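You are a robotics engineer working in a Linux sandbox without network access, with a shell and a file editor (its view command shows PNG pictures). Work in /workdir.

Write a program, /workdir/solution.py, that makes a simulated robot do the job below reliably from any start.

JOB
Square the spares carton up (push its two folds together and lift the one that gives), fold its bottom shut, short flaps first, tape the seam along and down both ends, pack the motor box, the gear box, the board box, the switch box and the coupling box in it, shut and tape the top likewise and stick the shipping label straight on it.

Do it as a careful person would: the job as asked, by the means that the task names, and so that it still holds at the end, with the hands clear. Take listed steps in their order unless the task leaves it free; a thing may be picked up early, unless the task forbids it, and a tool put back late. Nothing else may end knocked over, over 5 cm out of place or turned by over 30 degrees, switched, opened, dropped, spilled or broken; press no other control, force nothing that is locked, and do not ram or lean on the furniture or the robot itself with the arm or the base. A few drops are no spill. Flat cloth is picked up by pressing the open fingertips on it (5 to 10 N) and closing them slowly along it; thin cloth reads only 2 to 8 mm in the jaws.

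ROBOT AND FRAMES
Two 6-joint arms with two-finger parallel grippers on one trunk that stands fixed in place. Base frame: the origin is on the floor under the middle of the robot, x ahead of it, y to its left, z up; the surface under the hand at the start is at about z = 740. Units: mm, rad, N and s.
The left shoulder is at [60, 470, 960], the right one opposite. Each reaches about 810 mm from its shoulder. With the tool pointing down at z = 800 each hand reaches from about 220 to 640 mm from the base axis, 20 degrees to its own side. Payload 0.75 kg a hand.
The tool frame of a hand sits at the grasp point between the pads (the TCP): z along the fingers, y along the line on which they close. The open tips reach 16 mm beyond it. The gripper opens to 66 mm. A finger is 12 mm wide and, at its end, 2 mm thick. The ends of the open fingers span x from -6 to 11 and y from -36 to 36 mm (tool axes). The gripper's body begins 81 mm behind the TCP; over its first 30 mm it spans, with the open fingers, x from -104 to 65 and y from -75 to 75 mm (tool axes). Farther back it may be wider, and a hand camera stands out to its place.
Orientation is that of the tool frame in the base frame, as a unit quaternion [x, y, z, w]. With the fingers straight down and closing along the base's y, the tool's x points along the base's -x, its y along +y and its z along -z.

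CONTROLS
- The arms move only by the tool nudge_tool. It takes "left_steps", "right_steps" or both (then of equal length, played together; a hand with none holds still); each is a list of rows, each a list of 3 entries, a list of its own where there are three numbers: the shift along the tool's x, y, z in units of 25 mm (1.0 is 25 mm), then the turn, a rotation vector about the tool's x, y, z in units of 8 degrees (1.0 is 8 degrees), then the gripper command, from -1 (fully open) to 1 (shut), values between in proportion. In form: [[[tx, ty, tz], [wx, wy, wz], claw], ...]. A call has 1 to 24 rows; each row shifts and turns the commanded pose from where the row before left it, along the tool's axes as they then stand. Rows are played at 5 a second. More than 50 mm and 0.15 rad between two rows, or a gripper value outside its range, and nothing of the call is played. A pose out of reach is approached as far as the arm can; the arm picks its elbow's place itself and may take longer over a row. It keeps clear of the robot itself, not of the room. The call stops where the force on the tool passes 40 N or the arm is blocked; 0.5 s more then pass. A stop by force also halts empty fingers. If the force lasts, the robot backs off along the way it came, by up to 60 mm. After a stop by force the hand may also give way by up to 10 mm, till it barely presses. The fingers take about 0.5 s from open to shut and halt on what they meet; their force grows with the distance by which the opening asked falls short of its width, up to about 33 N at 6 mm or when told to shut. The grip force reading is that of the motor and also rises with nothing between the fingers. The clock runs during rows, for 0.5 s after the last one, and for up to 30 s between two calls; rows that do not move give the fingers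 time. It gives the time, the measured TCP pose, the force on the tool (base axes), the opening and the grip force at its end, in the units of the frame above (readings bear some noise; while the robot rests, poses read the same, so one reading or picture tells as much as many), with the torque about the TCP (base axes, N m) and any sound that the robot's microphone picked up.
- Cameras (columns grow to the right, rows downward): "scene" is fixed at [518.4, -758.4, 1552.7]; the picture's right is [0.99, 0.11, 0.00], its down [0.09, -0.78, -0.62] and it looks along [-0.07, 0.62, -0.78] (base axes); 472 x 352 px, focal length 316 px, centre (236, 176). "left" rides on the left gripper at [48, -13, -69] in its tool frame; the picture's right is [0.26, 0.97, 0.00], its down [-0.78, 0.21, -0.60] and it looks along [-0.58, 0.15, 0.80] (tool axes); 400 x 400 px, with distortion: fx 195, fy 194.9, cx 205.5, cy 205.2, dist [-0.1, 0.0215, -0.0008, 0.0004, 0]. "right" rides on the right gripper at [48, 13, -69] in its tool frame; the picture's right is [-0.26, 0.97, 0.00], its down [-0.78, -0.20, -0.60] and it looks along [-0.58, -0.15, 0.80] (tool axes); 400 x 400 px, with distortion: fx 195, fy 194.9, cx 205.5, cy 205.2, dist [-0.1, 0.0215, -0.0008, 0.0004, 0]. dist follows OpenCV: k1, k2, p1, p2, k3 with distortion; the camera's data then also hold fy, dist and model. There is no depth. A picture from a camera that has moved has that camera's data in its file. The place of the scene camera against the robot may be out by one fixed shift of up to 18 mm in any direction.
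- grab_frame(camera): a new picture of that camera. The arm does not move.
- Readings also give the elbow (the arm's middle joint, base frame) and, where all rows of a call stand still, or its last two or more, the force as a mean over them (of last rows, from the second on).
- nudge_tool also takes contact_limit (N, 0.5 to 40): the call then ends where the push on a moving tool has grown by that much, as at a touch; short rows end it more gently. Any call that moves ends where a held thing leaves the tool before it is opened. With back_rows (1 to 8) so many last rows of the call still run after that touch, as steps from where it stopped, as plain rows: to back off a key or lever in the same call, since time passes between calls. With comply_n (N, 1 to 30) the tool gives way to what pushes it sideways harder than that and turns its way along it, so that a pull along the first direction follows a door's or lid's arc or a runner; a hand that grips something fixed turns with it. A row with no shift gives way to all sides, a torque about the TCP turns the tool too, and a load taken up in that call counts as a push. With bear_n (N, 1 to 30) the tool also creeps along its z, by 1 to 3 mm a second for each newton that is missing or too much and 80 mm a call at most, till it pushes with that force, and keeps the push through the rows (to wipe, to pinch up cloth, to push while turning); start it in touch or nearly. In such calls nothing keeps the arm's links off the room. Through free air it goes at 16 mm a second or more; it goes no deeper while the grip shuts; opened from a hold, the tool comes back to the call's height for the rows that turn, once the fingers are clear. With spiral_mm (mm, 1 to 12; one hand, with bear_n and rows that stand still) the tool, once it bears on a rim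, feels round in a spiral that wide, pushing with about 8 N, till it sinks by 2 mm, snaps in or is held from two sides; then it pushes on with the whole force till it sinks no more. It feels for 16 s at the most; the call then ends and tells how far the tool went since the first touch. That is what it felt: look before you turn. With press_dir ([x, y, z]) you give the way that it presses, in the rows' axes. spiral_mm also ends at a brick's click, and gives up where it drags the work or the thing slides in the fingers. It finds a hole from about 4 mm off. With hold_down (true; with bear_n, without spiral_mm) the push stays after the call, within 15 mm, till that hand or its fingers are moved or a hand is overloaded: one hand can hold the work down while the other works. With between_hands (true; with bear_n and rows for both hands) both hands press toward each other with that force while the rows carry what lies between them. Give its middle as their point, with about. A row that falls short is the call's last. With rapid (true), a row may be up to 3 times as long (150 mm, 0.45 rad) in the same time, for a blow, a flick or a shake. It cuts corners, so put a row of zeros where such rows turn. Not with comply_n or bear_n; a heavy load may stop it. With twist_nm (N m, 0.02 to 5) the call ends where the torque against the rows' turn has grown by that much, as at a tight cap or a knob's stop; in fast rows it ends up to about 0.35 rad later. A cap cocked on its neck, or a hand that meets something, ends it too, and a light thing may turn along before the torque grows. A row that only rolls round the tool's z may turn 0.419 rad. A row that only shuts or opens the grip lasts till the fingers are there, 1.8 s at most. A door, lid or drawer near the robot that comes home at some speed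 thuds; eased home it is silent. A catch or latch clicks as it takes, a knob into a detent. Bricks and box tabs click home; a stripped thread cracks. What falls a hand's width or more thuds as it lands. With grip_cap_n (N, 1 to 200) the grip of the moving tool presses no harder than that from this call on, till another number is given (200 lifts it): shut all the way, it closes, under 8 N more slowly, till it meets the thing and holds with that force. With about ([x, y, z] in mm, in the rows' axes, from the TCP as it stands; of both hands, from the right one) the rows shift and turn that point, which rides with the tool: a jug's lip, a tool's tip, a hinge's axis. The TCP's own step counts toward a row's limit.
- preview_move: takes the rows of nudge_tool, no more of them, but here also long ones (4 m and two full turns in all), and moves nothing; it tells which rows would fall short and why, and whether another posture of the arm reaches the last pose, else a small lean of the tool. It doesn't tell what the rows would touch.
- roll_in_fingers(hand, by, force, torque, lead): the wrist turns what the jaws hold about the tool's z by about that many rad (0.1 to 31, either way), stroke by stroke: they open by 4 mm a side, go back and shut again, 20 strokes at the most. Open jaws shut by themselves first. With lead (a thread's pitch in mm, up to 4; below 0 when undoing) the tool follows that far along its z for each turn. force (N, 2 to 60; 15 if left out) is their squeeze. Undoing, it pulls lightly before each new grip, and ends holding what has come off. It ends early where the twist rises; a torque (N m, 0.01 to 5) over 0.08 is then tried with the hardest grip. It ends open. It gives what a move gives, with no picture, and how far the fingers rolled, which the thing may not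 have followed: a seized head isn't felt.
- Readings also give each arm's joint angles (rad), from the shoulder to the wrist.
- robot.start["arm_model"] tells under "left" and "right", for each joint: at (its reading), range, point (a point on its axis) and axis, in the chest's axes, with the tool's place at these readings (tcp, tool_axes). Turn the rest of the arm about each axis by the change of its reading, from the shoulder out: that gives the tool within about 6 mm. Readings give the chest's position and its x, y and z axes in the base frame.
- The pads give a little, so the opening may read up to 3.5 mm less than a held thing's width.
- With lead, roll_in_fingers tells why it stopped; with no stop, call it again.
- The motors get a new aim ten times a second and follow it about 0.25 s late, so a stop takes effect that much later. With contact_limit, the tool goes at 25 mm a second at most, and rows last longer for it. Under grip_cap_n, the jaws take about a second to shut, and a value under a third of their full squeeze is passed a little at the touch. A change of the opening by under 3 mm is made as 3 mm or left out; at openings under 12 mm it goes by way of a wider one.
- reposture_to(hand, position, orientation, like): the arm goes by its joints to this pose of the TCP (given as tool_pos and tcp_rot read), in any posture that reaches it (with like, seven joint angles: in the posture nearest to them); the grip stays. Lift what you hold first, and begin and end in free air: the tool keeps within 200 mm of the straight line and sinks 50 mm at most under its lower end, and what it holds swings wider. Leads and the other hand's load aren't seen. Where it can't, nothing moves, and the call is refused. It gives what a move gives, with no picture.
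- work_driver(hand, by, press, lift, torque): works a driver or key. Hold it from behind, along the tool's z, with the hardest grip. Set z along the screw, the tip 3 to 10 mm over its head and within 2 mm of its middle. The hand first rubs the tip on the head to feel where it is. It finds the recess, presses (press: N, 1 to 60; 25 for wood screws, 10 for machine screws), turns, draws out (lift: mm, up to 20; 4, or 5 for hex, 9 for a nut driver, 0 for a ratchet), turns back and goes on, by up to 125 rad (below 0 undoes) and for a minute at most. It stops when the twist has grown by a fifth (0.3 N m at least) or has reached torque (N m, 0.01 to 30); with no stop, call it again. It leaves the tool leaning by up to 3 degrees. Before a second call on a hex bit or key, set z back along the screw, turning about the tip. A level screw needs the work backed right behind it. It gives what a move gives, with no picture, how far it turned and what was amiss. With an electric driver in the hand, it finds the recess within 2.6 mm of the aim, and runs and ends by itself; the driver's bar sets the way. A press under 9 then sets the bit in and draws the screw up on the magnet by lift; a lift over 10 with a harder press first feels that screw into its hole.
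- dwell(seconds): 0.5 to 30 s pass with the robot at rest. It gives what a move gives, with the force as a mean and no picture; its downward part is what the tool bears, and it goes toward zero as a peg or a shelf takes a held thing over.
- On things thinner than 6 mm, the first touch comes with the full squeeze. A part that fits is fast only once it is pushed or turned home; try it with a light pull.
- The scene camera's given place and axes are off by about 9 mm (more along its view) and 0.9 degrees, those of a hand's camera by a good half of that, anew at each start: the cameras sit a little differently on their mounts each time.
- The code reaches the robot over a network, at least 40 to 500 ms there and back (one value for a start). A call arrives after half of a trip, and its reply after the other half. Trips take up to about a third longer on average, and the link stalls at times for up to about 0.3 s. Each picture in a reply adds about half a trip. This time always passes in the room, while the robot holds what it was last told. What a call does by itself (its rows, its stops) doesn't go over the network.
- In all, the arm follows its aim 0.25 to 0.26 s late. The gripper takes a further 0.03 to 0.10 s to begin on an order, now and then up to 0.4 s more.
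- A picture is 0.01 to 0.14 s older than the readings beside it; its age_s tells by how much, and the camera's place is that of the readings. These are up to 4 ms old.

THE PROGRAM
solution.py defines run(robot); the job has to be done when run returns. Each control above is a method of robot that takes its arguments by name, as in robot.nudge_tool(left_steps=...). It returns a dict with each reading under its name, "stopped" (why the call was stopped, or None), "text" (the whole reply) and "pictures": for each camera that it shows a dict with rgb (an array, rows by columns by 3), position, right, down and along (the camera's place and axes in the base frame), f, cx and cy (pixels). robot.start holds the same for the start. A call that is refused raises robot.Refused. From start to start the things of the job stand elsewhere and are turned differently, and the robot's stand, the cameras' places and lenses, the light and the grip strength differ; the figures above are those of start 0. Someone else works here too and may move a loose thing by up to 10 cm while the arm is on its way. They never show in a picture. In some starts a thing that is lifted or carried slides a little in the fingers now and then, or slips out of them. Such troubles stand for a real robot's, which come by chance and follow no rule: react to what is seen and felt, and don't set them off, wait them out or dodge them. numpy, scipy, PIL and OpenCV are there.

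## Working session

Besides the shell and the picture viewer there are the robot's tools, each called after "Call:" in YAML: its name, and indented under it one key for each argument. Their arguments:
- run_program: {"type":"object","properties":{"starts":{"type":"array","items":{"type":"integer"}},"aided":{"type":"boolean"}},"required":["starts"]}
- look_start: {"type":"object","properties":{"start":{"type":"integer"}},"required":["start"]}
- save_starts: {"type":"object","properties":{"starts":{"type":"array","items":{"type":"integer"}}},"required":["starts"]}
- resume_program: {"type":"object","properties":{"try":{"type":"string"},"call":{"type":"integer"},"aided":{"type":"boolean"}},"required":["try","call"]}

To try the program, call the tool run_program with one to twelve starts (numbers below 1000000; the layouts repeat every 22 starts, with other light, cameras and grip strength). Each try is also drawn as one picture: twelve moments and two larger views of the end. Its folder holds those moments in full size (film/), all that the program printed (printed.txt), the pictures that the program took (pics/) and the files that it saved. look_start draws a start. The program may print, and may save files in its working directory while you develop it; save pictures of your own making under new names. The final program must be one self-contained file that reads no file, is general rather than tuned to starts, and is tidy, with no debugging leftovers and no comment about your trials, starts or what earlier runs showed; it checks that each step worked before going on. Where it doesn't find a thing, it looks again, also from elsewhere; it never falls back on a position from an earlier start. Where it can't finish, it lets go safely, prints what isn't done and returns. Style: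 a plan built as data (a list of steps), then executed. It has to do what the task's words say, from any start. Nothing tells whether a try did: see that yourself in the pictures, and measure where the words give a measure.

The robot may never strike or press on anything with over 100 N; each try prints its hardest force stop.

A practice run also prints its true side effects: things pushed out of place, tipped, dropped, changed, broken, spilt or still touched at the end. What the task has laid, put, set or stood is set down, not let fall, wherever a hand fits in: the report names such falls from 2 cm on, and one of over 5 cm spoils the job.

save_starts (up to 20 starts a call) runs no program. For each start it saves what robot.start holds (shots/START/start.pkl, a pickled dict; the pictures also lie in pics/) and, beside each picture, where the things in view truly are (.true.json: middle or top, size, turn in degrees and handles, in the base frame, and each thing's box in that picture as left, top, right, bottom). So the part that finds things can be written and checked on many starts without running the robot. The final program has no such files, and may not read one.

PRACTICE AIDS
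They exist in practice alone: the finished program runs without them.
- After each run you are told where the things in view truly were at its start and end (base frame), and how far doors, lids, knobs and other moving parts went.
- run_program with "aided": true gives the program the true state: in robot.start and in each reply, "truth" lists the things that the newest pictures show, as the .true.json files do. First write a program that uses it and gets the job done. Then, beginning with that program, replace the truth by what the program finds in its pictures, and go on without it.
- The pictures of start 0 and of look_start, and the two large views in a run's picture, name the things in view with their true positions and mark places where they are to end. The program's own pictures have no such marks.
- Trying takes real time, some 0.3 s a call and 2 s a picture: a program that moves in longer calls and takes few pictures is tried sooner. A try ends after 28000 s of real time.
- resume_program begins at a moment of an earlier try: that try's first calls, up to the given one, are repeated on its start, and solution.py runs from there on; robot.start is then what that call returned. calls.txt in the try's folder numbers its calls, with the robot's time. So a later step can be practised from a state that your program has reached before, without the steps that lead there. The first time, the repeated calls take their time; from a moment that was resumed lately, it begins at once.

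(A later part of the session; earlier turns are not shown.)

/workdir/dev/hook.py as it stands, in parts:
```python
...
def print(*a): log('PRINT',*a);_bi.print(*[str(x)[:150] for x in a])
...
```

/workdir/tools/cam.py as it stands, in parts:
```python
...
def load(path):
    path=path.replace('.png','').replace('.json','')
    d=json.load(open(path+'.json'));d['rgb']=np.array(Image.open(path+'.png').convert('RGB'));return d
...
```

```bash
cd /workdir && dev/p 099 230; cat tools/v.py tools/z.py
```

```text
/workdir/runs/099_start0
START -1
resumed; lags [array([-1.5,  1.7, -3.7]), array([ 1.3, -1.2, -1.2])]
== t () call 358 t621
  #360 see [ 460.9 -202.   125.    90. ] -> [ 461.2 -201.3  125.1   90.1] front [ 390.1 -251.4  877.5] | truth  [385, -250, 876] y-55.0 t90; backB 90; frontB 90; rightB 90; rightW 88
roll 1 [556.  165.6  15.1] 50.01323646990875
#362 t632 settle:1160 t:2585 | l lag(1,0,0) r0 g33.9 F(0,0,0) est(0,1,1) rd8
    snap 363 left {'centre': [557.0, 163.0, 815.0], 'size': [76.0, 114.0, 0.0], 'yaw': -75.0, 'tilt': 0, 'foot_top_z': [814.0, 816.0]} [582.0, 169.0, 777.0] tip [476.8 143.7 866. ]
    snap 364 scene {'centre': [557.0, 163.0, 815.0], 'size': [76.0, 114.0, 0.0], 'yaw': -75.0, 'tilt': 0, 'foot_top_z': [814.0, 816.0]} [582.0, 169.0, 777.0] tip [476.8 143.7 866. ]
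#365 t636 t:2586 | l lag(2,4,-1) r0 g33.9 F(0,0,0) est(-1,0,1) rd11
#366 t638 settle:1160 t:2586 | l lag(1,-3,2) r1 g33.9 F(0,0,0) est(-2,1,0) rd2
    snap 367 left {'centre': [557.0, 163.0, 815.0], 'size': [76.0, 114.0, 0.0], 'yaw': -75.0, 'tilt': 0, 'foot_top_z': [814.0, 816.0]} [582.0, 169.0, 777.0] tip [516.8 151.9 819. ]
    snap 368 scene {'centre': [557.0, 163.0, 815.0], 'size': [76.0, 114.0, 0.0], 'yaw': -75.0, 'tilt': 0, 'foot_top_z': [814.0, 816.0]} [582.0, 169.0, 777.0] tip [516.8 151.9 819. ]
#369 t640 grip:1153 t:2586 | l lag(2,-3,5) r1 g0.0 F(0,0,0) est(-1,0,-2) rd6
    snap 370 left {'centre': [558.0, 163.0, 823.0], 'size': [76.0, 114.0, 0.0], 'yaw': -75.0, 'tilt': 0, 'foot_top_z': [815.0, 831.0]} [582.0, 169.0, 777.0] tip [517.3 152.  822.1]
    snap 371 scene {'centre': [558.0, 163.0, 823.0], 'size': [76.0, 114.0, 0.0], 'yaw': -75.0, 'tilt': 0, 'foot_top_z': [815.0, 831.0]} [582.0, 169.0, 777.0] tip [517.3 152.  822.1]
#372 t642 t:2587 | l lag(2,-2,3) r1 g0.0 F(0,0,0) est(-2,1,0) rd8
    snap 373 scene {'centre': [557.0, 163.0, 828.0], 'size': [76.0, 114.0, 0.0], 'yaw': -75.0, 'tilt': 11, 'foot_top_z': [815.0, 841.0]} [582.0, 169.0, 777.0] tip [517.5 152.7 832.2]
#374 t645 t:2587 | l lag(1,2,1) r0 g0.0 F(0,0,0) est(-3,1,0) rd7
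    snap 375 scene {'centre': [561.0, 168.0, 845.0], 'size': [76.0, 114.0, 0.0], 'yaw': -75.0, 'tilt': 31, 'foot_top_z': [815.0, 874.0]} [582.0, 169.0, 777.0] tip [526.1 158.8 862.5]
#376 t648 t:2587 | l lag(0,1,0) r1 g0.0 F(0,0,0) est(0,0,0) rd6
    snap 377 scene {'centre': [562.0, 169.0, 868.0], 'size': [76.0, 114.0, 0.0], 'yaw': -75.0, 'tilt': 54, 'foot_top_z': [823.0, 913.0]} [582.0, 169.0, 777.0] tip [539.6 162.1 901.9]
#378 t651 t:2587 | l lag(0,2,0) r1 g0.0 F(0,0,0) est(0,-1,0) rd5
    snap 379 scene {'centre': [562.0, 169.0, 924.0], 'size': [76.0, 114.0, 0.0], 'yaw': -74.0, 'tilt': 55, 'foot_top_z': [879.0, 969.0]} [582.0, 169.0, 777.0] tip [540.  163.5 956.7]
    snap 380 left {'centre': [562.0, 169.0, 924.0], 'size': [76.0, 114.0, 0.0], 'yaw': -74.0, 'tilt': 55, 'foot_top_z': [879.0, 970.0]} [582.0, 169.0, 777.0] tip [540.  163.5 956.7]
ease 31.385456716222315
    snap 383 right {'centre': [402.0, -194.0, 1020.0], 'size': [76.0, 114.0, 0.0], 'yaw': -145.0, 'tilt': 43, 'foot_top_z': [983.0, 1056.0]} None tip [ 384.1 -167.8 1048.6]
    snap 384 left {'centre': [402.0, -194.0, 1020.0], 'size': [76.0, 114.0, 0.0], 'yaw': -145.0, 'tilt': 43, 'foot_top_z': [983.0, 1056.0]} None tip [ 384.1 -167.8 1048.6]
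MARK 384
#385 t662 t:2595 | l lag(-3,-2,0) r0 g0.0 F(0,0,0) est(1,0,1) rd6
    snap 386 right {'centre': [401.0, -195.0, 989.0], 'size': [76.0, 114.0, 0.0], 'yaw': -145.0, 'tilt': 43, 'foot_top_z': [953.0, 1026.0]} None tip [ 383.6 -168.4 1019. ]
#387 t664 t:2595 | l lag(-4,-1,0) r1 g0.0 F(0,0,0) est(0,1,-1) rd5
    snap 388 right {'centre': [401.0, -194.0, 968.0], 'size': [76.0, 114.0, 0.0], 'yaw': -145.0, 'tilt': 43, 'foot_top_z': [931.0, 1005.0]} None tip [ 382.7 -167.2  998.6]
#389 t666 t:2595 | l lag(-4,-2,0) r1 g0.0 F(0,0,0) est(0,2,0) rd5
    snap 390 right {'centre': [403.0, -198.0, 960.0], 'size': [76.0, 114.0, 0.0], 'yaw': -145.0, 'tilt': 35, 'foot_top_z': [929.0, 991.0]} [582.0, 169.0, 777.0] tip [ 382.6 -167.7  984.4]
#391 t668 t:2595 | l lag(-4,-1,0) r1 g0.0 F(0,0,0) est(0,1,-1) rd4
    snap 392 right {'centre': [405.0, -200.0, 953.0], 'size': [76.0, 114.0, 0.0], 'yaw': -145.0, 'tilt': 25, 'foot_top_z': [929.0, 977.0]} [582.0, 169.0, 777.0] tip [ 382.4 -167.1  969.2]
#393 t670 t:2595 | l lag(-3,-2,-2) r1 g0.0 F(0,0,0) est(-1,3,1) rd4
    snap 394 right {'centre': [407.0, -203.0, 946.0], 'size': [76.0, 114.0, 0.0], 'yaw': -145.0, 'tilt': 17, 'foot_top_z': [929.0, 963.0]} [582.0, 169.0, 777.0] tip [ 382.9 -167.9  954.8]
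#395 t672 t:2595 | l lag(-3,-2,0) r1 g0.0 F(0,0,0) est(-1,3,0) rd5
    snap 396 right {'centre': [408.0, -203.0, 941.0], 'size': [76.0, 114.0, 0.0], 'yaw': -145.0, 'tilt': 4, 'foot_top_z': [929.0, 952.0]} [582.0, 169.0, 777.0] tip [ 383.2 -168.2  945.2]
#397 t673 t:2595 | l lag(-3,-3,6) r1 g0.0 F(0,0,0) est(1,-1,-1) rd10
    snap 398 right {'centre': [408.0, -204.0, 938.0], 'size': [76.0, 114.0, 0.0], 'yaw': -145.0, 'tilt': 0, 'foot_top_z': [929.0, 948.0]} [582.0, 169.0, 777.0] tip [ 382.9 -168.8  939.8]
MARK 398
#399 t675 t:2597 | l lag(-2,-2,-1) r0 g19.9 F(0,0,0) est(0,2,1) rd6
    snap 400 right {'centre': [406.0, -202.0, 933.0], 'size': [76.0, 114.0, 0.0], 'yaw': -145.0, 'tilt': 0, 'foot_top_z': [929.0, 938.0]} [582.0, 169.0, 777.0] tip [ 384.3 -168.1  939.8]
#401 t677 t:2598 | l lag(0,0,-2) r0 g19.9 F(0,0,0) est(-2,3,0) rd16
    snap 402 right {'centre': [406.0, -202.0, 929.0], 'size': [76.0, 114.0, 0.0], 'yaw': -145.0, 'tilt': 0, 'foot_top_z': [929.0, 929.0]} [582.0, 169.0, 777.0] tip [ 374.7 -149.5  946.7]
#403 t680 t:2599 | l lag(2,-1,-3) r0 g19.9 F(0,0,0) est(-3,6,1) rd15
    snap 404 right {'centre': [406.0, -202.0, 929.0], 'size': [76.0, 114.0, 0.0], 'yaw': -145.0, 'tilt': 0, 'foot_top_z': [929.0, 929.0]} [582.0, 169.0, 777.0] tip [ 359.1 -125.7  966.5]
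    snap 405 left {'centre': [406.0, -202.0, 929.0], 'size': [76.0, 114.0, 0.0], 'yaw': -145.0, 'tilt': 0, 'foot_top_z': [929.0, 929.0]} None tip [ 359.1 -125.7  966.5]
    snap 406 scene {'centre': [406.0, -202.0, 929.0], 'size': [76.0, 114.0, 0.0], 'yaw': -145.0, 'tilt': 0, 'foot_top_z': [929.0, 929.0]} None tip [ 359.1 -125.7  966.5]
   cpu 1 site [ 452.6 -194.1  119.6]
MARK 406
PRINT done
import sys;sys.path.insert(0,'/workdir/dev')
from lib import *
r=sys.argv[1];ns=list(map(int,sys.argv[4:]));R=readings(r);s=float(sys.argv[3]);ims=[]
for n in ns:
    for c,p in R[n]['pictures'].items():
        im=cv2.imdecode(p['rgb'],1);im=cv2.resize(im,None,fx=s,fy=s,interpolation=cv2.INTER_CUBIC)
        cv2.putText(im,f'{n} {c}',(4,16),0,.55,(255,255,0),1);ims.append(im)
save(ims,int(sys.argv[2]))
import sys;sys.path.insert(0,'/workdir/dev')
from lib import *
# z.py cols scale x0 y0 x1 y1 run:call ...
cols,s,x0,y0,x1,y1=map(int,sys.argv[1:7]);ims=[];C={}
for a in sys.argv[7:]:
    r,n=a.split(':');R=C.setdefault(r,None) or readings(r);C[r]=R
    for c,p in R[int(n)]['pictures'].items():
        im=cv2.imdecode(p['rgb'],1)[y0:y1,x0:x1];im=cv2.resize(im,None,fx=s,fy=s,interpolation=cv2.INTER_CUBIC)
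        cv2.putText(im,a,(4,16),0,.55,(255,255,0),1);ims.append(im)
save(ims,cols)
```

```bash
cd /workdir && python tools/v.py 099 4 1 363 367 370 380 383 386 390 394 398 400 402 405
```

```text
(no output)
```

View /workdir/v/a.png

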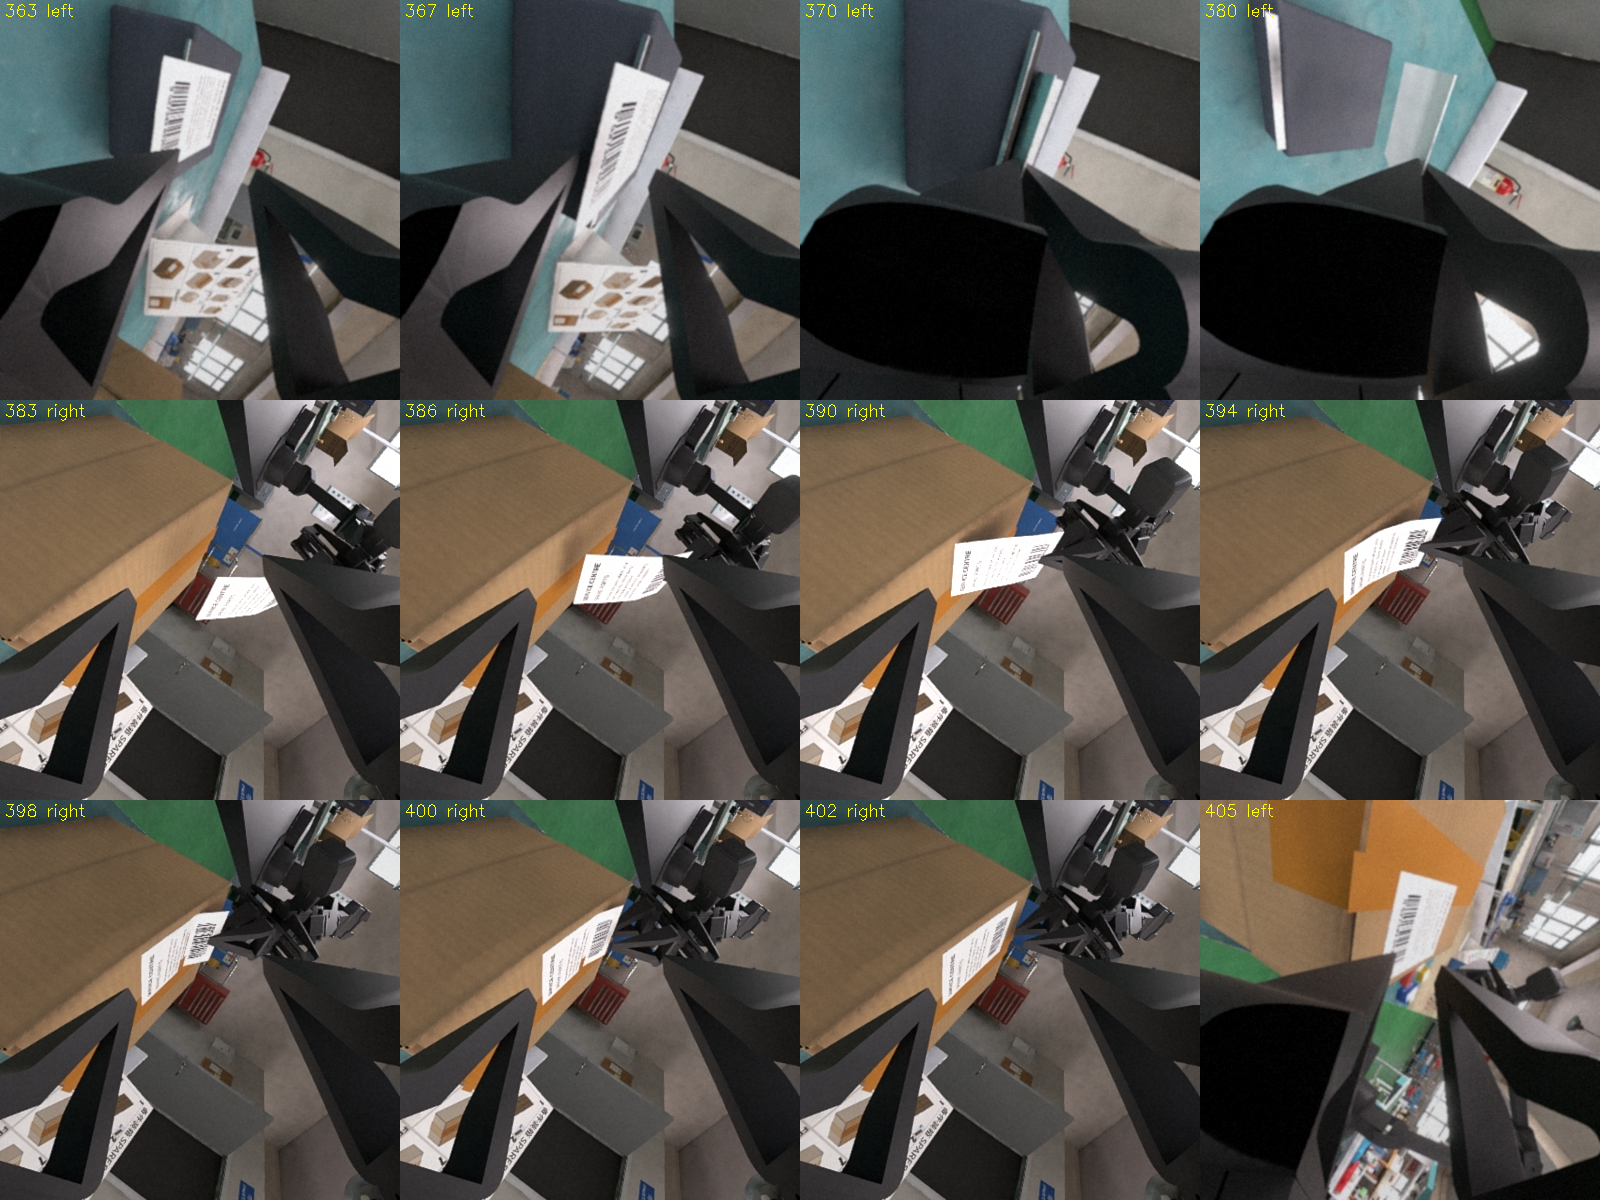

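```bash
cd /workdir && cat src/c_vision.py src/e_survey.py
```

```text
# ------------------------------------------------------------------ vision

class View:
    """A picture freed of lens distortion, with its camera's pose and its colour measures."""

    def __init__(self, reply, camera, shrink=1):
        picture, self.camera = reply['pictures'][camera], camera
        self.joints = {hand: joints(reply, hand) for hand in HANDS}
        self.gaps = {hand: reply[f'{hand}_finger_gap'] for hand in HANDS}
        rgb = picture['rgb'].astype(np.float32)
        self.focal, self.middle = picture['f'], vec(picture['cx'], picture['cy']) - 0.5
        self.hidden = np.zeros(rgb.shape[:2], np.uint8)
        if picture.get('dist') is not None:
            lens = np.array([[self.focal, 0, self.middle[0]], [0, picture['fy'], self.middle[1]],
                             [0, 0, 1]])
            half = 240 // shrink
            self.focal, self.middle = self.focal / shrink, vec(half, half)
            ideal = np.array([[self.focal, 0, half], [0, self.focal, half], [0, 0, 1.0]])
            maps = cv2.initUndistortRectifyMap(lens, vec(*picture['dist']), None, ideal,
                                               (2 * half, 2 * half), cv2.CV_32FC1)
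            rgb = cv2.remap(cv2.blur(rgb, (2 * shrink - 1,) * 2), *maps, cv2.INTER_LINEAR)
            self.hidden = cv2.remap(self.hidden, *maps, cv2.INTER_LINEAR, borderValue=255)
        axes = np.column_stack([picture['right'], picture['down'], picture['along']])
        self.pose = vec(*picture['position']), Rotation.from_matrix(axes).as_matrix()
        self.rgb, self.border, self.colours = rgb, self.hidden.copy(), {}
        red, green, blue = np.moveaxis(cv2.GaussianBlur(rgb, (0, 0), 0.6) + 6, 2, 0)
        self.red, self.blue, self.light = np.log(red / green), np.log(blue / green), green

    def project(self, points):
        local = (points - self.pose[0]) @ self.pose[1]
        pixels = self.middle + self.focal * local[..., :2] / np.maximum(local[..., 2:], 1)
        return np.clip(pixels, -5000, 5000)

    def sample(self, image, pixels, outside=0.0):
        return map_coordinates(image, [pixels[..., 1], pixels[..., 0]], float, 1, cval=outside)

    def stencil(self, pieces):
        """The window that convex pieces, given by their corners, show in, and their mask in it."""
        pixels = self.project(np.vstack(pieces))
        size = self.hidden.shape[::-1]
        low = np.clip(pixels.min(0), 0, np.subtract(size, 1)).astype(int)
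        high = np.clip(pixels.max(0) + 2, low + 1, size).astype(int)
        mask = np.zeros((high - low)[::-1], np.uint8)
        pixels, first = np.rint((pixels - low) * 16).astype(np.int32), 0
        for piece in pieces:
            cv2.fillConvexPoly(mask, cv2.convexHull(pixels[first:first + len(piece)]), 1, shift=4)
            first += len(piece)
        return np.s_[low[1]:high[1], low[0]:high[0]], mask

    def draw(self, pieces):
        picture = np.zeros_like(self.hidden)
        window, mask = self.stencil(pieces)
        picture[window] = mask
        return picture

    def hide_balls(self, balls, margin):
        depths = (balls[:, :3] - self.pose[0]) @ self.pose[1][:, 2]
        for pixel, depth, radius in zip(self.project(balls[:, :3]), depths, balls[:, 3] + margin):
            if depth > radius:
                size = radius * np.hypot(self.focal, norm(pixel - self.middle)) / depth
                cv2.circle(self.hidden, (int(pixel[0]), int(pixel[1])), int(size + 1), 255, -1)

    def hide_pieces(self, pieces, margin):
        self.hidden |= 255 * cv2.dilate(self.draw(pieces), np.ones((2 * margin + 1,) * 2))

    def colour(self, name):
        """How much each pixel has the named colour, from 0 to 1."""
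        if name not in self.colours:
            self.colours[name] = self.measure(name)
        return self.colours[name]

    def measure(self, name):
        red, blue = self.red, self.blue
        if name == 'brown':
            return ramp(red - blue, 0.14, 0.3) * ramp(red, -0.02, 0.08) * ramp(blue, -0.04, -0.14)
        if name == 'card':
            return self.colour('brown') * ramp(red - blue, 1.0, 0.85)
        if name == 'tape':
            return ramp(red - blue, 0.75, 0.9) * ramp(red, 0.2, 0.3) * ramp(blue, -0.3, -0.4)
        if name == 'yellow':
            return ramp(blue, -0.15, -0.3) * ramp(red, -0.12, -0.04) * ramp(red + blue / 3, 0.07, 0)
        if name == 'red':
            return ramp(red, 0.16, 0.32) * ramp(red + 2 * blue, -0.05, 0.1)
        teal = (red < -0.18) & (np.abs(blue - 0.02) < 0.14) & (self.hidden == 0)
        tint, level = (np.median(blue[teal]), np.median(self.light[teal])) if teal.any() else (0, 150)
        if name == 'table':
            return ramp(red, -0.08, -0.17) * ramp(np.abs(blue - tint), 0.15, 0.08)
        if name == 'blue':
            return ramp(blue - tint, 0.08, 0.17) * ramp(blue - red, 0.2, 0.35)
        if name == 'green':
            return ramp(blue - tint, -0.07, -0.15) * ramp(red, -0.1, -0.2)
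        if name == 'dark':
            return ramp(self.light / level, 0.75, 0.55) * ramp(np.hypot(red, blue), 0.35, 0.25)
        plain = ramp(np.hypot(red, blue), 0.22, 0.12)
        if name == 'pale':
            return plain * ramp(self.light / level, 0.4, 0.55)
        return plain * ramp(self.light / level, 0.85, 1.1)


@dataclass
class Sight:
    """A view with the evidence, pixel by pixel, for a thing and for its surroundings."""
    view: View
    inside: np.ndarray
    outside: np.ndarray

    @classmethod
    def of(cls, view, colour):
        inside = view.colour(colour)
        return cls(view, inside, 1 - inside)

    def __post_init__(self):
        self.evidence = ((self.inside - self.outside) * (self.view.hidden == 0)).astype(np.float32)

    def cover(self, pieces):
        """Pixels of the thing that the pieces cover, less those of its surroundings."""
        window, mask = self.view.stencil(pieces)
        return float((self.evidence[window] * mask).sum())

    def outline(self, pieces):
        """Points on the silhouette, as weights of the pieces' corners, and their normals."""
        view, first, weights, normals = self.view, 0, [], []
        pixels = view.project(np.vstack(pieces))
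        for piece in pieces:
            flat = pixels[first:first + len(piece)].astype(np.float32)
            hull = cv2.convexHull(flat, returnPoints=False)[:, 0] + first
            first += len(piece)
            for i, j in zip(hull, np.roll(hull, -1)):
                edge = pixels[j] - pixels[i]
                count = int(min(norm(edge) / 3 + 0.5, 150))
                if count:
                    rows = np.zeros((count, len(pixels)))
                    rows[:, j] = (np.arange(count) + 0.5) / count
                    rows[:, i] = 1 - rows[:, j]
                    weights.append(rows)
                    normals.append(np.tile(unit([edge[1], -edge[0]]), (count, 1)))
        if not weights:
            return np.zeros((0, len(pixels))), np.zeros((0, 2))
        weights, normals = np.vstack(weights), np.vstack(normals)
        points = weights @ pixels
        free = view.sample(view.draw(pieces), points + 2 * normals, 1) < 0.1
        for step in (-3, 3):
            free &= view.sample(view.hidden, points + step * normals, 1) == 0
        return weights[free], normals[free]

    def trace(self, pieces, reach):
        """Outline points with the picture's edge within reach pixels, and the count of all."""
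        view = self.view
        weights, normals = self.outline(pieces)
        points = weights @ view.project(np.vstack(pieces))
        steps = np.arange(-reach - 3, reach + 3.1, 0.5)
        lines = points[:, None] + steps[:, None] * normals[:, None]
        seen = view.sample(view.hidden, lines, 1) == 0
        inside, outside = (uniform_filter1d(view.sample(image, lines) * seen, 5)
                           for image in (self.inside, self.outside))
        merit = np.minimum(inside[:, 2:-10], outside[:, 10:-2])
        merit = np.minimum(merit, 0.8) + 0.2 * (inside[:, 4:-8] + outside[:, 8:-4])
        best = (merit - 0.3 * np.abs(steps[6:-6]) / reach).argmax(1)
        found = merit[np.arange(len(best)), best] > 0.7
        points = (points + steps[6 + best][:, None] * normals)[found]
        weights, normals, total = weights[found], normals[found], len(found)
        lines = points[:, None] + np.arange(-3, 3.1, 0.5)[:, None] * normals[:, None]
        colours = np.stack([view.sample(view.rgb[..., c], lines) for c in range(3)], -1)
        colours -= 0.85 * colours.mean(-1, keepdims=True)
        inner, outer = colours[:, :2].mean(1), colours[:, -2:].mean(1)
        contrast = (inner - outer) / (((inner - outer) ** 2).sum(1, keepdims=True) + 1)
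        share = np.einsum('nsc,nc->ns', colours[:, 2:-2] - outer[:, None], contrast)
        offsets = np.clip(share, 0, 1).sum(1) * 0.5 - 2.25
        return weights, normals, (points * normals).sum(1) + offsets, total


@dataclass
class Match:
    """Fitted values, with their information matrix and the outline points that agree."""
    values: np.ndarray
    information: np.ndarray
    agreeing: int
    total: int

    def good(self, share, count):
        return self.agreeing >= max(count, share * self.total)


def search(shape, guess, spread, sights, rounds=12, crowd=48):
    """Values near guess at which shape(values) covers most of the thing and least else."""
    random = np.random.default_rng(0)
    mean, scatter = np.zeros(len(guess)), np.eye(len(guess))
    for _ in range(rounds):
        tries = random.multivariate_normal(mean, scatter, crowd)
        shapes = [shape(guess + z * spread) for z in tries]
        merit = [sum(sight.cover(pieces) for sight in sights) - 2 * z @ z
                 for pieces, z in zip(shapes, tries)]
        best = tries[np.argsort(merit)[-crowd // 6:]]
        scatter = 0.3 * scatter + 0.7 * (best - mean).T @ (best - mean) / len(best)
        mean = best.mean(0)
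    return guess + mean * spread


def fit(shape, guess, spread, sights, reaches=(8, 4, 3, 2)):
    """Move the silhouette of shape(values) onto the edges in the pictures."""
    guess, spread = vec(*guess), vec(*spread)
    z = np.zeros(len(guess))
    for reach in reaches:
        traces = [sight.trace(shape(guess + z * spread), reach) for sight in sights]

        def errors(at):
            points = np.vstack(shape(guess + at * spread))
            return np.concatenate([(weights @ sight.view.project(points) * normals).sum(1) - aims
                                   for sight, (weights, normals, aims, _) in zip(sights, traces)])

        for scale in (reach, reach / 2, reach / 4, reach / 5):
            error = errors(z)
            slope = np.column_stack([(errors(z + dz) - error) * 1e3
                                     for dz in np.eye(len(z)) / 1e3])
            trusted = slope.T / (1 + (error / scale) ** 2)
            z = z - np.linalg.solve(trusted @ slope + np.eye(len(z)), trusted @ error + z)
    return Match(guess + z * spread, trusted @ slope / np.outer(spread, spread),
                 int((np.abs(errors(z)) < 1.2).sum()), sum(trace[3] for trace in traces))


def locate(shape, guess, spread, sights):
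    rough = search(shape, vec(*guess), vec(*spread), sights)
    return fit(shape, rough, spread, sights)


# ------------------------------------------------------------------ survey

CELL = 5.0
GRID = np.stack(np.meshgrid(np.arange(150, 900, CELL), np.arange(-1200, 700, CELL),
                            indexing='ij'), axis=-1)


def top_view(views, colour, height):
    """Map of how much a colour is seen at each GRID cell, at a height over the table."""
    total, weight = np.zeros(GRID.shape[:2]), np.full(GRID.shape[:2], 0.02)
    for view in views:
        rays = vec(*GRID[0, 0], TABLE + height) - view.pose[0]
        lens = np.array([[view.focal, 0, view.middle[0]], [0, view.focal, view.middle[1]],
                         [0, 0, 1]])
        warp = lens @ view.pose[1].T @ np.column_stack([(0, CELL, 0), (CELL, 0, 0), rays])
        shown, seen = (cv2.warpPerspective(image.astype(np.float32), warp, GRID.shape[1::-1],
                                           flags=cv2.INTER_LINEAR | cv2.WARP_INVERSE_MAP)
                       for image in (view.hidden == 0, view.colour(colour)))
        x, y = GRID[:, :1, 0] - view.pose[0][0], GRID[:1, :, 1] - view.pose[0][1]
        distance = np.sqrt(x * x + y * y + rays[2] ** 2)
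        ahead = view.pose[1][0, 2] * x + view.pose[1][1, 2] * y + view.pose[1][2, 2] * rays[2] > 0
        trust = np.maximum(-rays[2] / distance - 0.25, 0) * 500 / distance * (shown > 0.99) * ahead
        total += trust * seen
        weight += trust
    return total / weight


def smooth(chart, width):
    return cv2.GaussianBlur(chart, (0, 0), width / CELL / 3)


def peak(chart):
    index = np.unravel_index(chart.argmax(), chart.shape)
    return GRID[index], chart[index]


def cells_near(blocks, distance):
    """Mask of the cells within a distance of the blocks' footprints."""
    mask = np.ones(GRID.shape[:2], np.uint8)
    for points in corners(blocks):
        cells = np.rint((points[:, :2] - GRID[0, 0]) / CELL).astype(np.int32)
        cv2.fillConvexPoly(mask, cv2.convexHull(cells[:, ::-1].copy()), 0)
    return cv2.distanceTransform(mask, cv2.DIST_L2, 5) * CELL <= distance


def cell_value(chart, points):
    index = (np.asarray(points)[..., :2] - GRID[0, 0]) / CELL
    return map_coordinates(chart, np.moveaxis(np.atleast_2d(index), -1, 0), float, 1)


def largest_patch(mask):
    _, labels, stats, _ = cv2.connectedComponentsWithStats(mask.astype(np.uint8))
    return labels == 1 + stats[1:, cv2.CC_STAT_AREA].argmax() if mask.any() else mask


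def table_depth(bare):
    """How far each cell lies inside the table's edge (below 0: outside it)."""
    patch = cv2.morphologyEx((bare > 0.55).astype(np.uint8), cv2.MORPH_OPEN, np.ones((8, 8)))
    if patch.sum() * CELL ** 2 < 1e5:
        raise Failed('the table is not in view')
    top = np.zeros(patch.shape, np.uint8)
    cv2.fillConvexPoly(top, cv2.convexHull(cv2.findNonZero(patch)), 1)
    return (cv2.distanceTransform(top, cv2.DIST_L2, 5)
            - cv2.distanceTransform(1 - top, cv2.DIST_L2, 5)) * CELL


def best_views(views, point, count):
    """The views that show a point unhidden, from nearest and from most steeply above."""
    def merit(view):
        ray = view.pose[0] - point
        around = view.project(point + 35 * np.array([heading(a) for a in range(0, 360, 45)]))
        shown = (view.sample(view.hidden, around, 1) == 0).mean()
        return shown ** 3 * view.focal * ray[2] / (ray @ ray)
    return [view for view in sorted(views, key=merit, reverse=True)[:count] if merit(view) > 0.03]


def find_flat_carton(views):
    patch = largest_patch((top_view(views, 'card', 10) > 0.5) & (GRID[..., 0] < 720))
    if patch.sum() * CELL ** 2 < 2e4:
        raise Failed('no flat carton in view')
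    guess = np.r_[GRID[patch].mean(0) + (0, WIDTH / 2), 90]
    match = locate(flat_carton, guess, (45, 45, 18), [Sight.of(view, 'card') for view in views])
    if not match.good(0.4, 40):
        raise Failed('the flat carton does not show clearly')
    return match.values


def find_gun(views, allowed):
    """The lying tape gun's x, y and yaw, or None."""
    red = top_view(views, 'red', 50) * allowed
    ring = smooth(top_view(views, 'tape', 50), 130)
    hub, strength = peak(smooth(red, 60) * ring)
    views = best_views(views, vec(*hub, TABLE + 50), 2)
    if strength < 0.03 or not views:
        return None
    yaw = max(range(0, 360, 5), key=lambda a: cell_value(
        red, [hub - heading(a + 10)[:2] * r for r in range(80, 190, 10)]).sum())
    guess = np.r_[hub - (yawed(yaw) @ ROLL)[:2], yaw]
    match = locate(lambda v: gun_red_parts(gun_lying(*v)), guess, (10, 10, 6),
                   [Sight.of(view, 'red') for view in views])
    return match.values if match.good(0.5, 30) else None


def find_label(views, allowed):
    """The label's x, y and yaw on its feeder, or None."""
    dark = top_view(views, 'dark', 65) * allowed
    centre, strength = peak(smooth(top_view(views, 'white', FEEDER_SIZE[2]) * allowed, 70)
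                            * smooth(dark, 150))
    views = best_views(views, vec(*centre, TABLE + FEEDER_SIZE[2]), 2)
    if strength < 0.03 or not views:
        return None
    match = locate(lambda v: [corners(label_block(*v))], np.r_[centre, 0], (10, 10, 20),
                   [Sight.of(view, 'white') for view in views])
    return match.values if match.good(0.5, 25) else None


def find_leaflet(views, bare, depth):
    """A block round the leaflet that stands at the back of the table, in a list."""
    white = (smooth(top_view(views, 'white', 0), 90) > 0.3) & (bare < 0.15)
    white &= (GRID[..., 0] > 550) & (depth > 100).any(0)
    patch = largest_patch(cv2.morphologyEx(white.astype(np.uint8), cv2.MORPH_OPEN, np.ones((9, 9))))
    if patch.sum() * CELL ** 2 < 1.5e4:
        return []
    centre, size, angle = cv2.minAreaRect(GRID[patch].astype(np.float32))
    return [box_block(size + (270,), *centre, angle)]


def box_sight(view, colour):
    other = np.max([view.colour(name) for name in ('table', 'card', 'blue', 'yellow', 'green', 'red')
                    if name != colour], axis=0)
    inside = np.maximum(view.colour(colour), view.colour('pale') * (1 - other))
    inside = cv2.morphologyEx(inside, cv2.MORPH_CLOSE, np.ones((5, 5)))
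    return Sight(view, inside, 1 - inside)


def find_box(name, views, allowed, any_way_up=False):
    """A box's block, or None."""
    colour, size = BOXES[name]
    chart = top_view(views, colour, size[2] * 0.8)
    chart = smooth(chart * allowed, 40) - 0.7 * smooth(chart, 150)
    chart *= ramp(smooth(top_view(views, 'table', size[2] / 2), 25), 0.7, 0.1)
    chart *= ramp(smooth(top_view(views, 'table', 0), 200), 0, 0.35)
    sizes = [size] + any_way_up * [(size[0], size[2], size[1]), (size[1], size[2], size[0])]
    for _ in range(5):
        centre, strength = peak(chart)
        near = best_views(views, vec(*centre, TABLE + size[2]), 2)
        if strength < 0.12 or not near:
            return None
        sights, found = [box_sight(view, colour) for view in near], []
        for s in sizes:
            match = locate(lambda v: [corners(box_block(s, *v))], np.r_[centre, 0], (9, 9, 60),
                           sights)
            if match.good(0.55, 18):
                found.append((match.agreeing / match.total, box_block(s, *match.values)))
        if found:
            return max(found, key=lambda f: f[0])[1]
        chart[np.linalg.norm(GRID - centre, axis=2) < 45] = 0
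    return None
```

```bash
cd /workdir && cat src/j_erect.py; cat dev/mk.py; nproc; ls /tmp/all.pkl; python -c "
import pickle;A=pickle.load(open('/tmp/all.pkl','rb'));print(list(A), list(A[0]), list(A[0]['things']))"
```

```text
# ------------------------------------------------ steps: squaring the carton

def lying_place(carton):
    return vec(*carton.wall('front')[0][:2], carton.yaw)


def see_lying(bench, free_hands=HANDS, doubt=(8, 8, 3, 8)):
    """Find the lying carton anew; gives by how much it is off where it was thought to be."""
    before = lying_place(bench.carton)
    bench.see_carton(lambda v: Carton.lying(*v[:3], max(v[3], FLAT_OPENING)),
                     (*before, bench.carton.opening), doubt, free_hands)
    return norm((lying_place(bench.carton) - before) * (1, 1, 4))


def squaring_ways(carton):
    """Each hand's waypoints to close in on the two folds, squeeze them and raise the right one."""
    left, yaw = carton.axes[:, 0], carton.yaw
    origin = vec(*lying_place(carton)[:2], TABLE)

    def stop(clear, above, force, dip=50):
        axes = axes_zy(heading(yaw + 180, dip), left)
        point = origin + left * (LENGTH / 2 + BOARD + clear) + UP * above
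        return point - axes[:, 2] * TIP, axes, SHUT, -left * force - UP * min(force, 3)

    def lift(opening, clear, above, force):
        axes = axes_zy(heading(yaw + 180, 86), left)
        fold = LENGTH / 2 + 3 + WIDTH * cos(opening)
        point = origin - left * (fold + clear) + UP * (max(WIDTH * sin(opening) - 4, 3) + above)
        return point - axes[:, 2] * TIP, axes, SHUT, left * force

    first = carton.opening
    openings = [first] + [a for a in (14, 25, 35, 50, 60, 70, 80, 91) if a > first + 4]
    forces = np.interp(openings, (14, 25, 35, 50, 70), (18, 13, 7, 3.5, 1.3))
    return {'left': [stop(14, 70, 0), stop(14, 12, 0), stop(11, -1, 0), stop(2, -1, 0.5)]
            + [stop(0, -1, force / 2, 50 - a / 20) for a, force in zip(openings, forces)],
            'right': [lift(first, 14, 70, 0), lift(first, 14, 12, 0), lift(first, 12, 0, 0),
                      lift(first, 2, 0, 0)]
            + [lift(a, 0, 0, force) for a, force in zip(openings, forces)]}


def tipping(lying, standing, clearance):
    """The tube on its way from lying to standing."""
    stages = []
    for centre, axes in [(lying.centre, lying.axes)] + blend((lying.centre, lying.axes),
                                                             (standing.centre, standing.axes), 6):
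        tube = Carton(centre, axes)
        tube.centre = centre + UP * (TABLE + clearance - corners(tube.blocks())[..., 2].min())
        stages.append(tube)
    return stages[:-1] + [replace(standing, centre=standing.centre + UP * 12), standing]


def back_flap_grip(carton, gap=SHUT):
    return carton.pinch('back', 0, 78, 52, gap, 73)


def standing_way(bench, lying):
    """The left hand's waypoints to pinch the squared tube's top flap and stand it on the site."""
    obstacles = bench.loose(['carton']) + [PLATFORM]
    standing = Carton.standing(*bench.site)
    for clearance in (25, 55, 90):
        stages = tipping(lying, standing, clearance)
        room = min(room_between(tube.opened(opening).blocks(), obstacles)
                   for tube in stages[1:-1] for opening in (90, 60))
        if room > 15:
            break
    grip = back_flap_grip(lying, OPEN)
    return [drawn_back(grip, 70, OPEN), grip] + [back_flap_grip(tube) for tube in stages], room


def erecting_ease(bench, carton, floor):
    """The margin by which the lying carton can be squared and stood up; floor cuts it short."""
    blocks = carton.blocks()
    on_table = cell_value(bench.depth, corners(blocks[:4]).reshape(-1, 3)).min() + 10
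    ease = min(on_table, room_between(blocks, bench.loose(['carton']) + [PLATFORM]))
    for hand, way in squaring_ways(carton).items():
        if ease > floor:
            ease = min(ease, bench.ease(hand, way, (), ('arm', 'carton', 'table')))
    if ease > floor:
        way, room = standing_way(bench, Carton.lying(*lying_place(carton), 90))
        ease = min(ease, room, bench.ease('left', way, (), ('arm', 'carton')))
    return ease


def push_track(start, side, offset, slant, length):
    """The flat carton's places, and the fingertip's points, in a push on one of its four edges."""
    half = vec(LENGTH / 2 + WIDTH / 2 + BOARD, LONG_CREASE + FLAP, 0)
    contact = yawed(90 * side) @ vec(1, offset, 0) * half
    force = heading(90 * side + 180 + slant)
    rate = np.degrees(cross(contact, force)[2] / 150 ** 2)
    yaw = start[2]
    middle, track = vec(*start[:2], TABLE + 3) - heading(yaw) * WIDTH / 2, []
    for _ in range(length // 10 + 1):
        place = vec(*(middle + heading(yaw) * WIDTH / 2)[:2], yaw)
        track.append((place, middle + yawed(yaw) @ contact, heading(yaw + 90 * side)))
        middle, yaw = middle + yawed(yaw + rate * 5) @ force * 10, yaw + rate * 10
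    return track


def pushing_way(track, roll):
    way = [(point + outward * 5 + UP * TIP, axes_zy(-UP, outward * roll), SHUT, -outward)
           for _, point, outward in track]
    before, after = shifted(way[0][:3], track[0][2] * 12), shifted(way[-1][:3], track[-1][2] * 10)
    return [shifted(before, UP * 70), before] + way + [after, shifted(after, UP * 70)]


def squaring_place(bench):
    """The nearest place where both hands can work on the flat carton."""
    places = np.array(list(itertools.product(range(340, 521, 20), range(-300, -99, 20),
                                             range(80, 126, 9))), float)
    distances = np.linalg.norm((places - lying_place(bench.carton)) * (1, 1, 3), axis=1)
    for margin, place in itertools.product((12, 6, 3), places[np.argsort(distances)]):
        if erecting_ease(bench, Carton.lying(*place, FLAT_OPENING), margin) > margin:
            return place
    raise Failed('no place to square the carton')


def plan_push(bench, goal):
    """The hand, its waypoints and the carton's new place for the push that ends nearest to goal."""
    start, obstacles = lying_place(bench.carton), bench.loose(['carton'])
    least = min(room_between(bench.carton.blocks(), obstacles), 12) - 4
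    tracks = [push_track(start, *push, 180) for push in itertools.product(
        range(4), np.linspace(-0.8, 0.8, 9), (0, -14, 14, -28, 28))]
    tracks = [track[:end] for track in tracks for end in range(2, len(track) + 1)]
    for track in sorted(tracks, key=lambda track: norm((track[-1][0] - goal) * (1, 1, 3)))[:400]:
        for hand, roll in itertools.product(HANDS[::-1], (1, -1)):
            way = pushing_way(track, roll)
            if (bench.ease(hand, way, ['table'], ('arm', 'carton'), UPRIGHT) > 4
                    and all(room_between(Carton.lying(*place, FLAT_OPENING).blocks(), obstacles)
                            > least for place, _, _ in track[::-3])):
                return hand, way, track[-1][0]
    raise Failed('no way to push the flat carton')


def slide_carton(bench):
    """Push the flat carton to where both hands can work on it."""
    see_lying(bench)
    for _ in range(7):
        if erecting_ease(bench, bench.carton, 2) > 2:
            return
        hand, way, place = plan_push(bench, squaring_place(bench))
        bench.make_way(hand, way)
        bench.enter(hand, way, UPRIGHT)
        if see_lying(bench, ()) < 8:
            bench.move(hand, way[1:], 16)
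            bench.put_carton(Carton.lying(*place, FLAT_OPENING))
            see_lying(bench, doubt=(14, 14, 6, 2))
    raise Failed('the flat carton does not slide to where it can be squared')


def square_carton(bench):
    """Push the two folds together and lift the right one till the walls stand square."""
    slide_carton(bench)
    for hand, way in squaring_ways(bench.carton).items():
        bench.make_way(hand, way)
        bench.enter(hand, way)
    if see_lying(bench, ()) > 25:
        raise Failed('the carton has been moved')
    ways = squaring_ways(bench.carton)
    bench.together({hand: way[1:2] for hand, way in ways.items()}, 15)
    bench.together({hand: way[2:5] for hand, way in ways.items()}, 4)
    bench.together({hand: way[5:6] for hand, way in ways.items()}, 4)
    if bench.lag('right') @ bench.carton.axes[:, 0] > 28:
        raise Failed('the finger slid off the fold')
    bench.together({hand: way[6:8] for hand, way in ways.items()}, 8)
    if bench.lag('right') @ bench.carton.axes[:, 0] < -18:
        raise Failed('the fold did not rise')
    bench.together({hand: way[8:] for hand, way in ways.items()}, 8)
    left = bench.carton.axes[:, 0]
    bench.put_carton(Carton.lying(*lying_place(bench.carton), 90))
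    bench.shift('left', left * 30 + UP * 30, 12)
    bench.shift('left', left * 30 + UP * 70)
    see_lying(bench, (), (10, 10, 6, 8))
    if abs(bench.carton.opening - 90) > 15:
        raise Failed('the carton is not square')


def pinch_flap(bench, hand, grip):
    bench.move(hand, [grip], 15)
    bench.grip(hand, SHUT)
    if not 1 < bench.gap(hand) < 6.5:
        raise Failed('the fingers did not get the flap')


def stand_carton(bench):
    """Take the squared tube by a flap and stand it on the site, its bottom flaps up."""
    way, left = standing_way(bench, bench.carton)[0], bench.carton.axes[:, 0]
    bench.enter('left', way)
    pinch_flap(bench, 'left', way[1])
    bench.shift('right', UP * 20 - left * 35)
    bench.shift('right', UP * 40 - left * 50)
    bench.rest('right')
    bench.move('left', way[2:-1], 20, 0.08)
    bench.move('left', [pushing(way[-1], -UP * 2)], 6)
    bench.put_carton(Carton.standing(*bench.site).opened(58))
    if bench.gap('left') < 1:
        raise Slipped('the carton is gone from the fingers')
    bench.move('left', [drawn_back(way[-1], 0, OPEN)] * 2 + [drawn_back(way[-1], 90, OPEN)], 15)
    see_standing(bench)


def erect_carton(bench):
    square_carton(bench)
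    stand_carton(bench)
"python dev/mk.py [experiment.py]: builds solution.py; with an argument, the logging hook and the experiment are appended"
import glob,sys,pickle,os,json
src=''.join(open(f).read() for f in sorted(glob.glob('/workdir/src/*.py')))
if len(sys.argv)>1:
    if not os.path.exists('/workdir/dev/starts.json'):
        json.dump({s:pickle.load(open(f'/workdir/shots/{s}/start.pkl','rb'))['pictures']['scene']['position'] for s in range(80)},open('/workdir/dev/starts.json','w'),default=list)
    res=None
    if len(sys.argv)>2:
        import base64,zlib
        res=(int(sys.argv[3]),base64.b64encode(zlib.compress(open(sorted(glob.glob(f'/workdir/runs/{sys.argv[2]}*/state{int(sys.argv[3]):04d}.pkl'))[0],'rb').read())).decode())
    src+=f'\n\nRESUME={res!r}'
    src+='\n\nSTARTS='+open('/workdir/dev/starts.json').read()+'\n'+open('/workdir/dev/hook.py').read()+open(sys.argv[1]).read()
compile(src,'solution.py','exec');open('/workdir/solution.py','w').write(src);print(len(src.split('\n')),'lines')
2
/tmp/all.pkl
[0, 2, 5, 10, 12, 15, 16, 21] ['things', 'depth', 'clear', 'gun', 'label'] ['table', 'platform', 'unseen', 'carton', 'leaflet', 'gun', 'feeder', 'motor box', 'gear box', 'board box', 'switch box', 'coupling box']
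```

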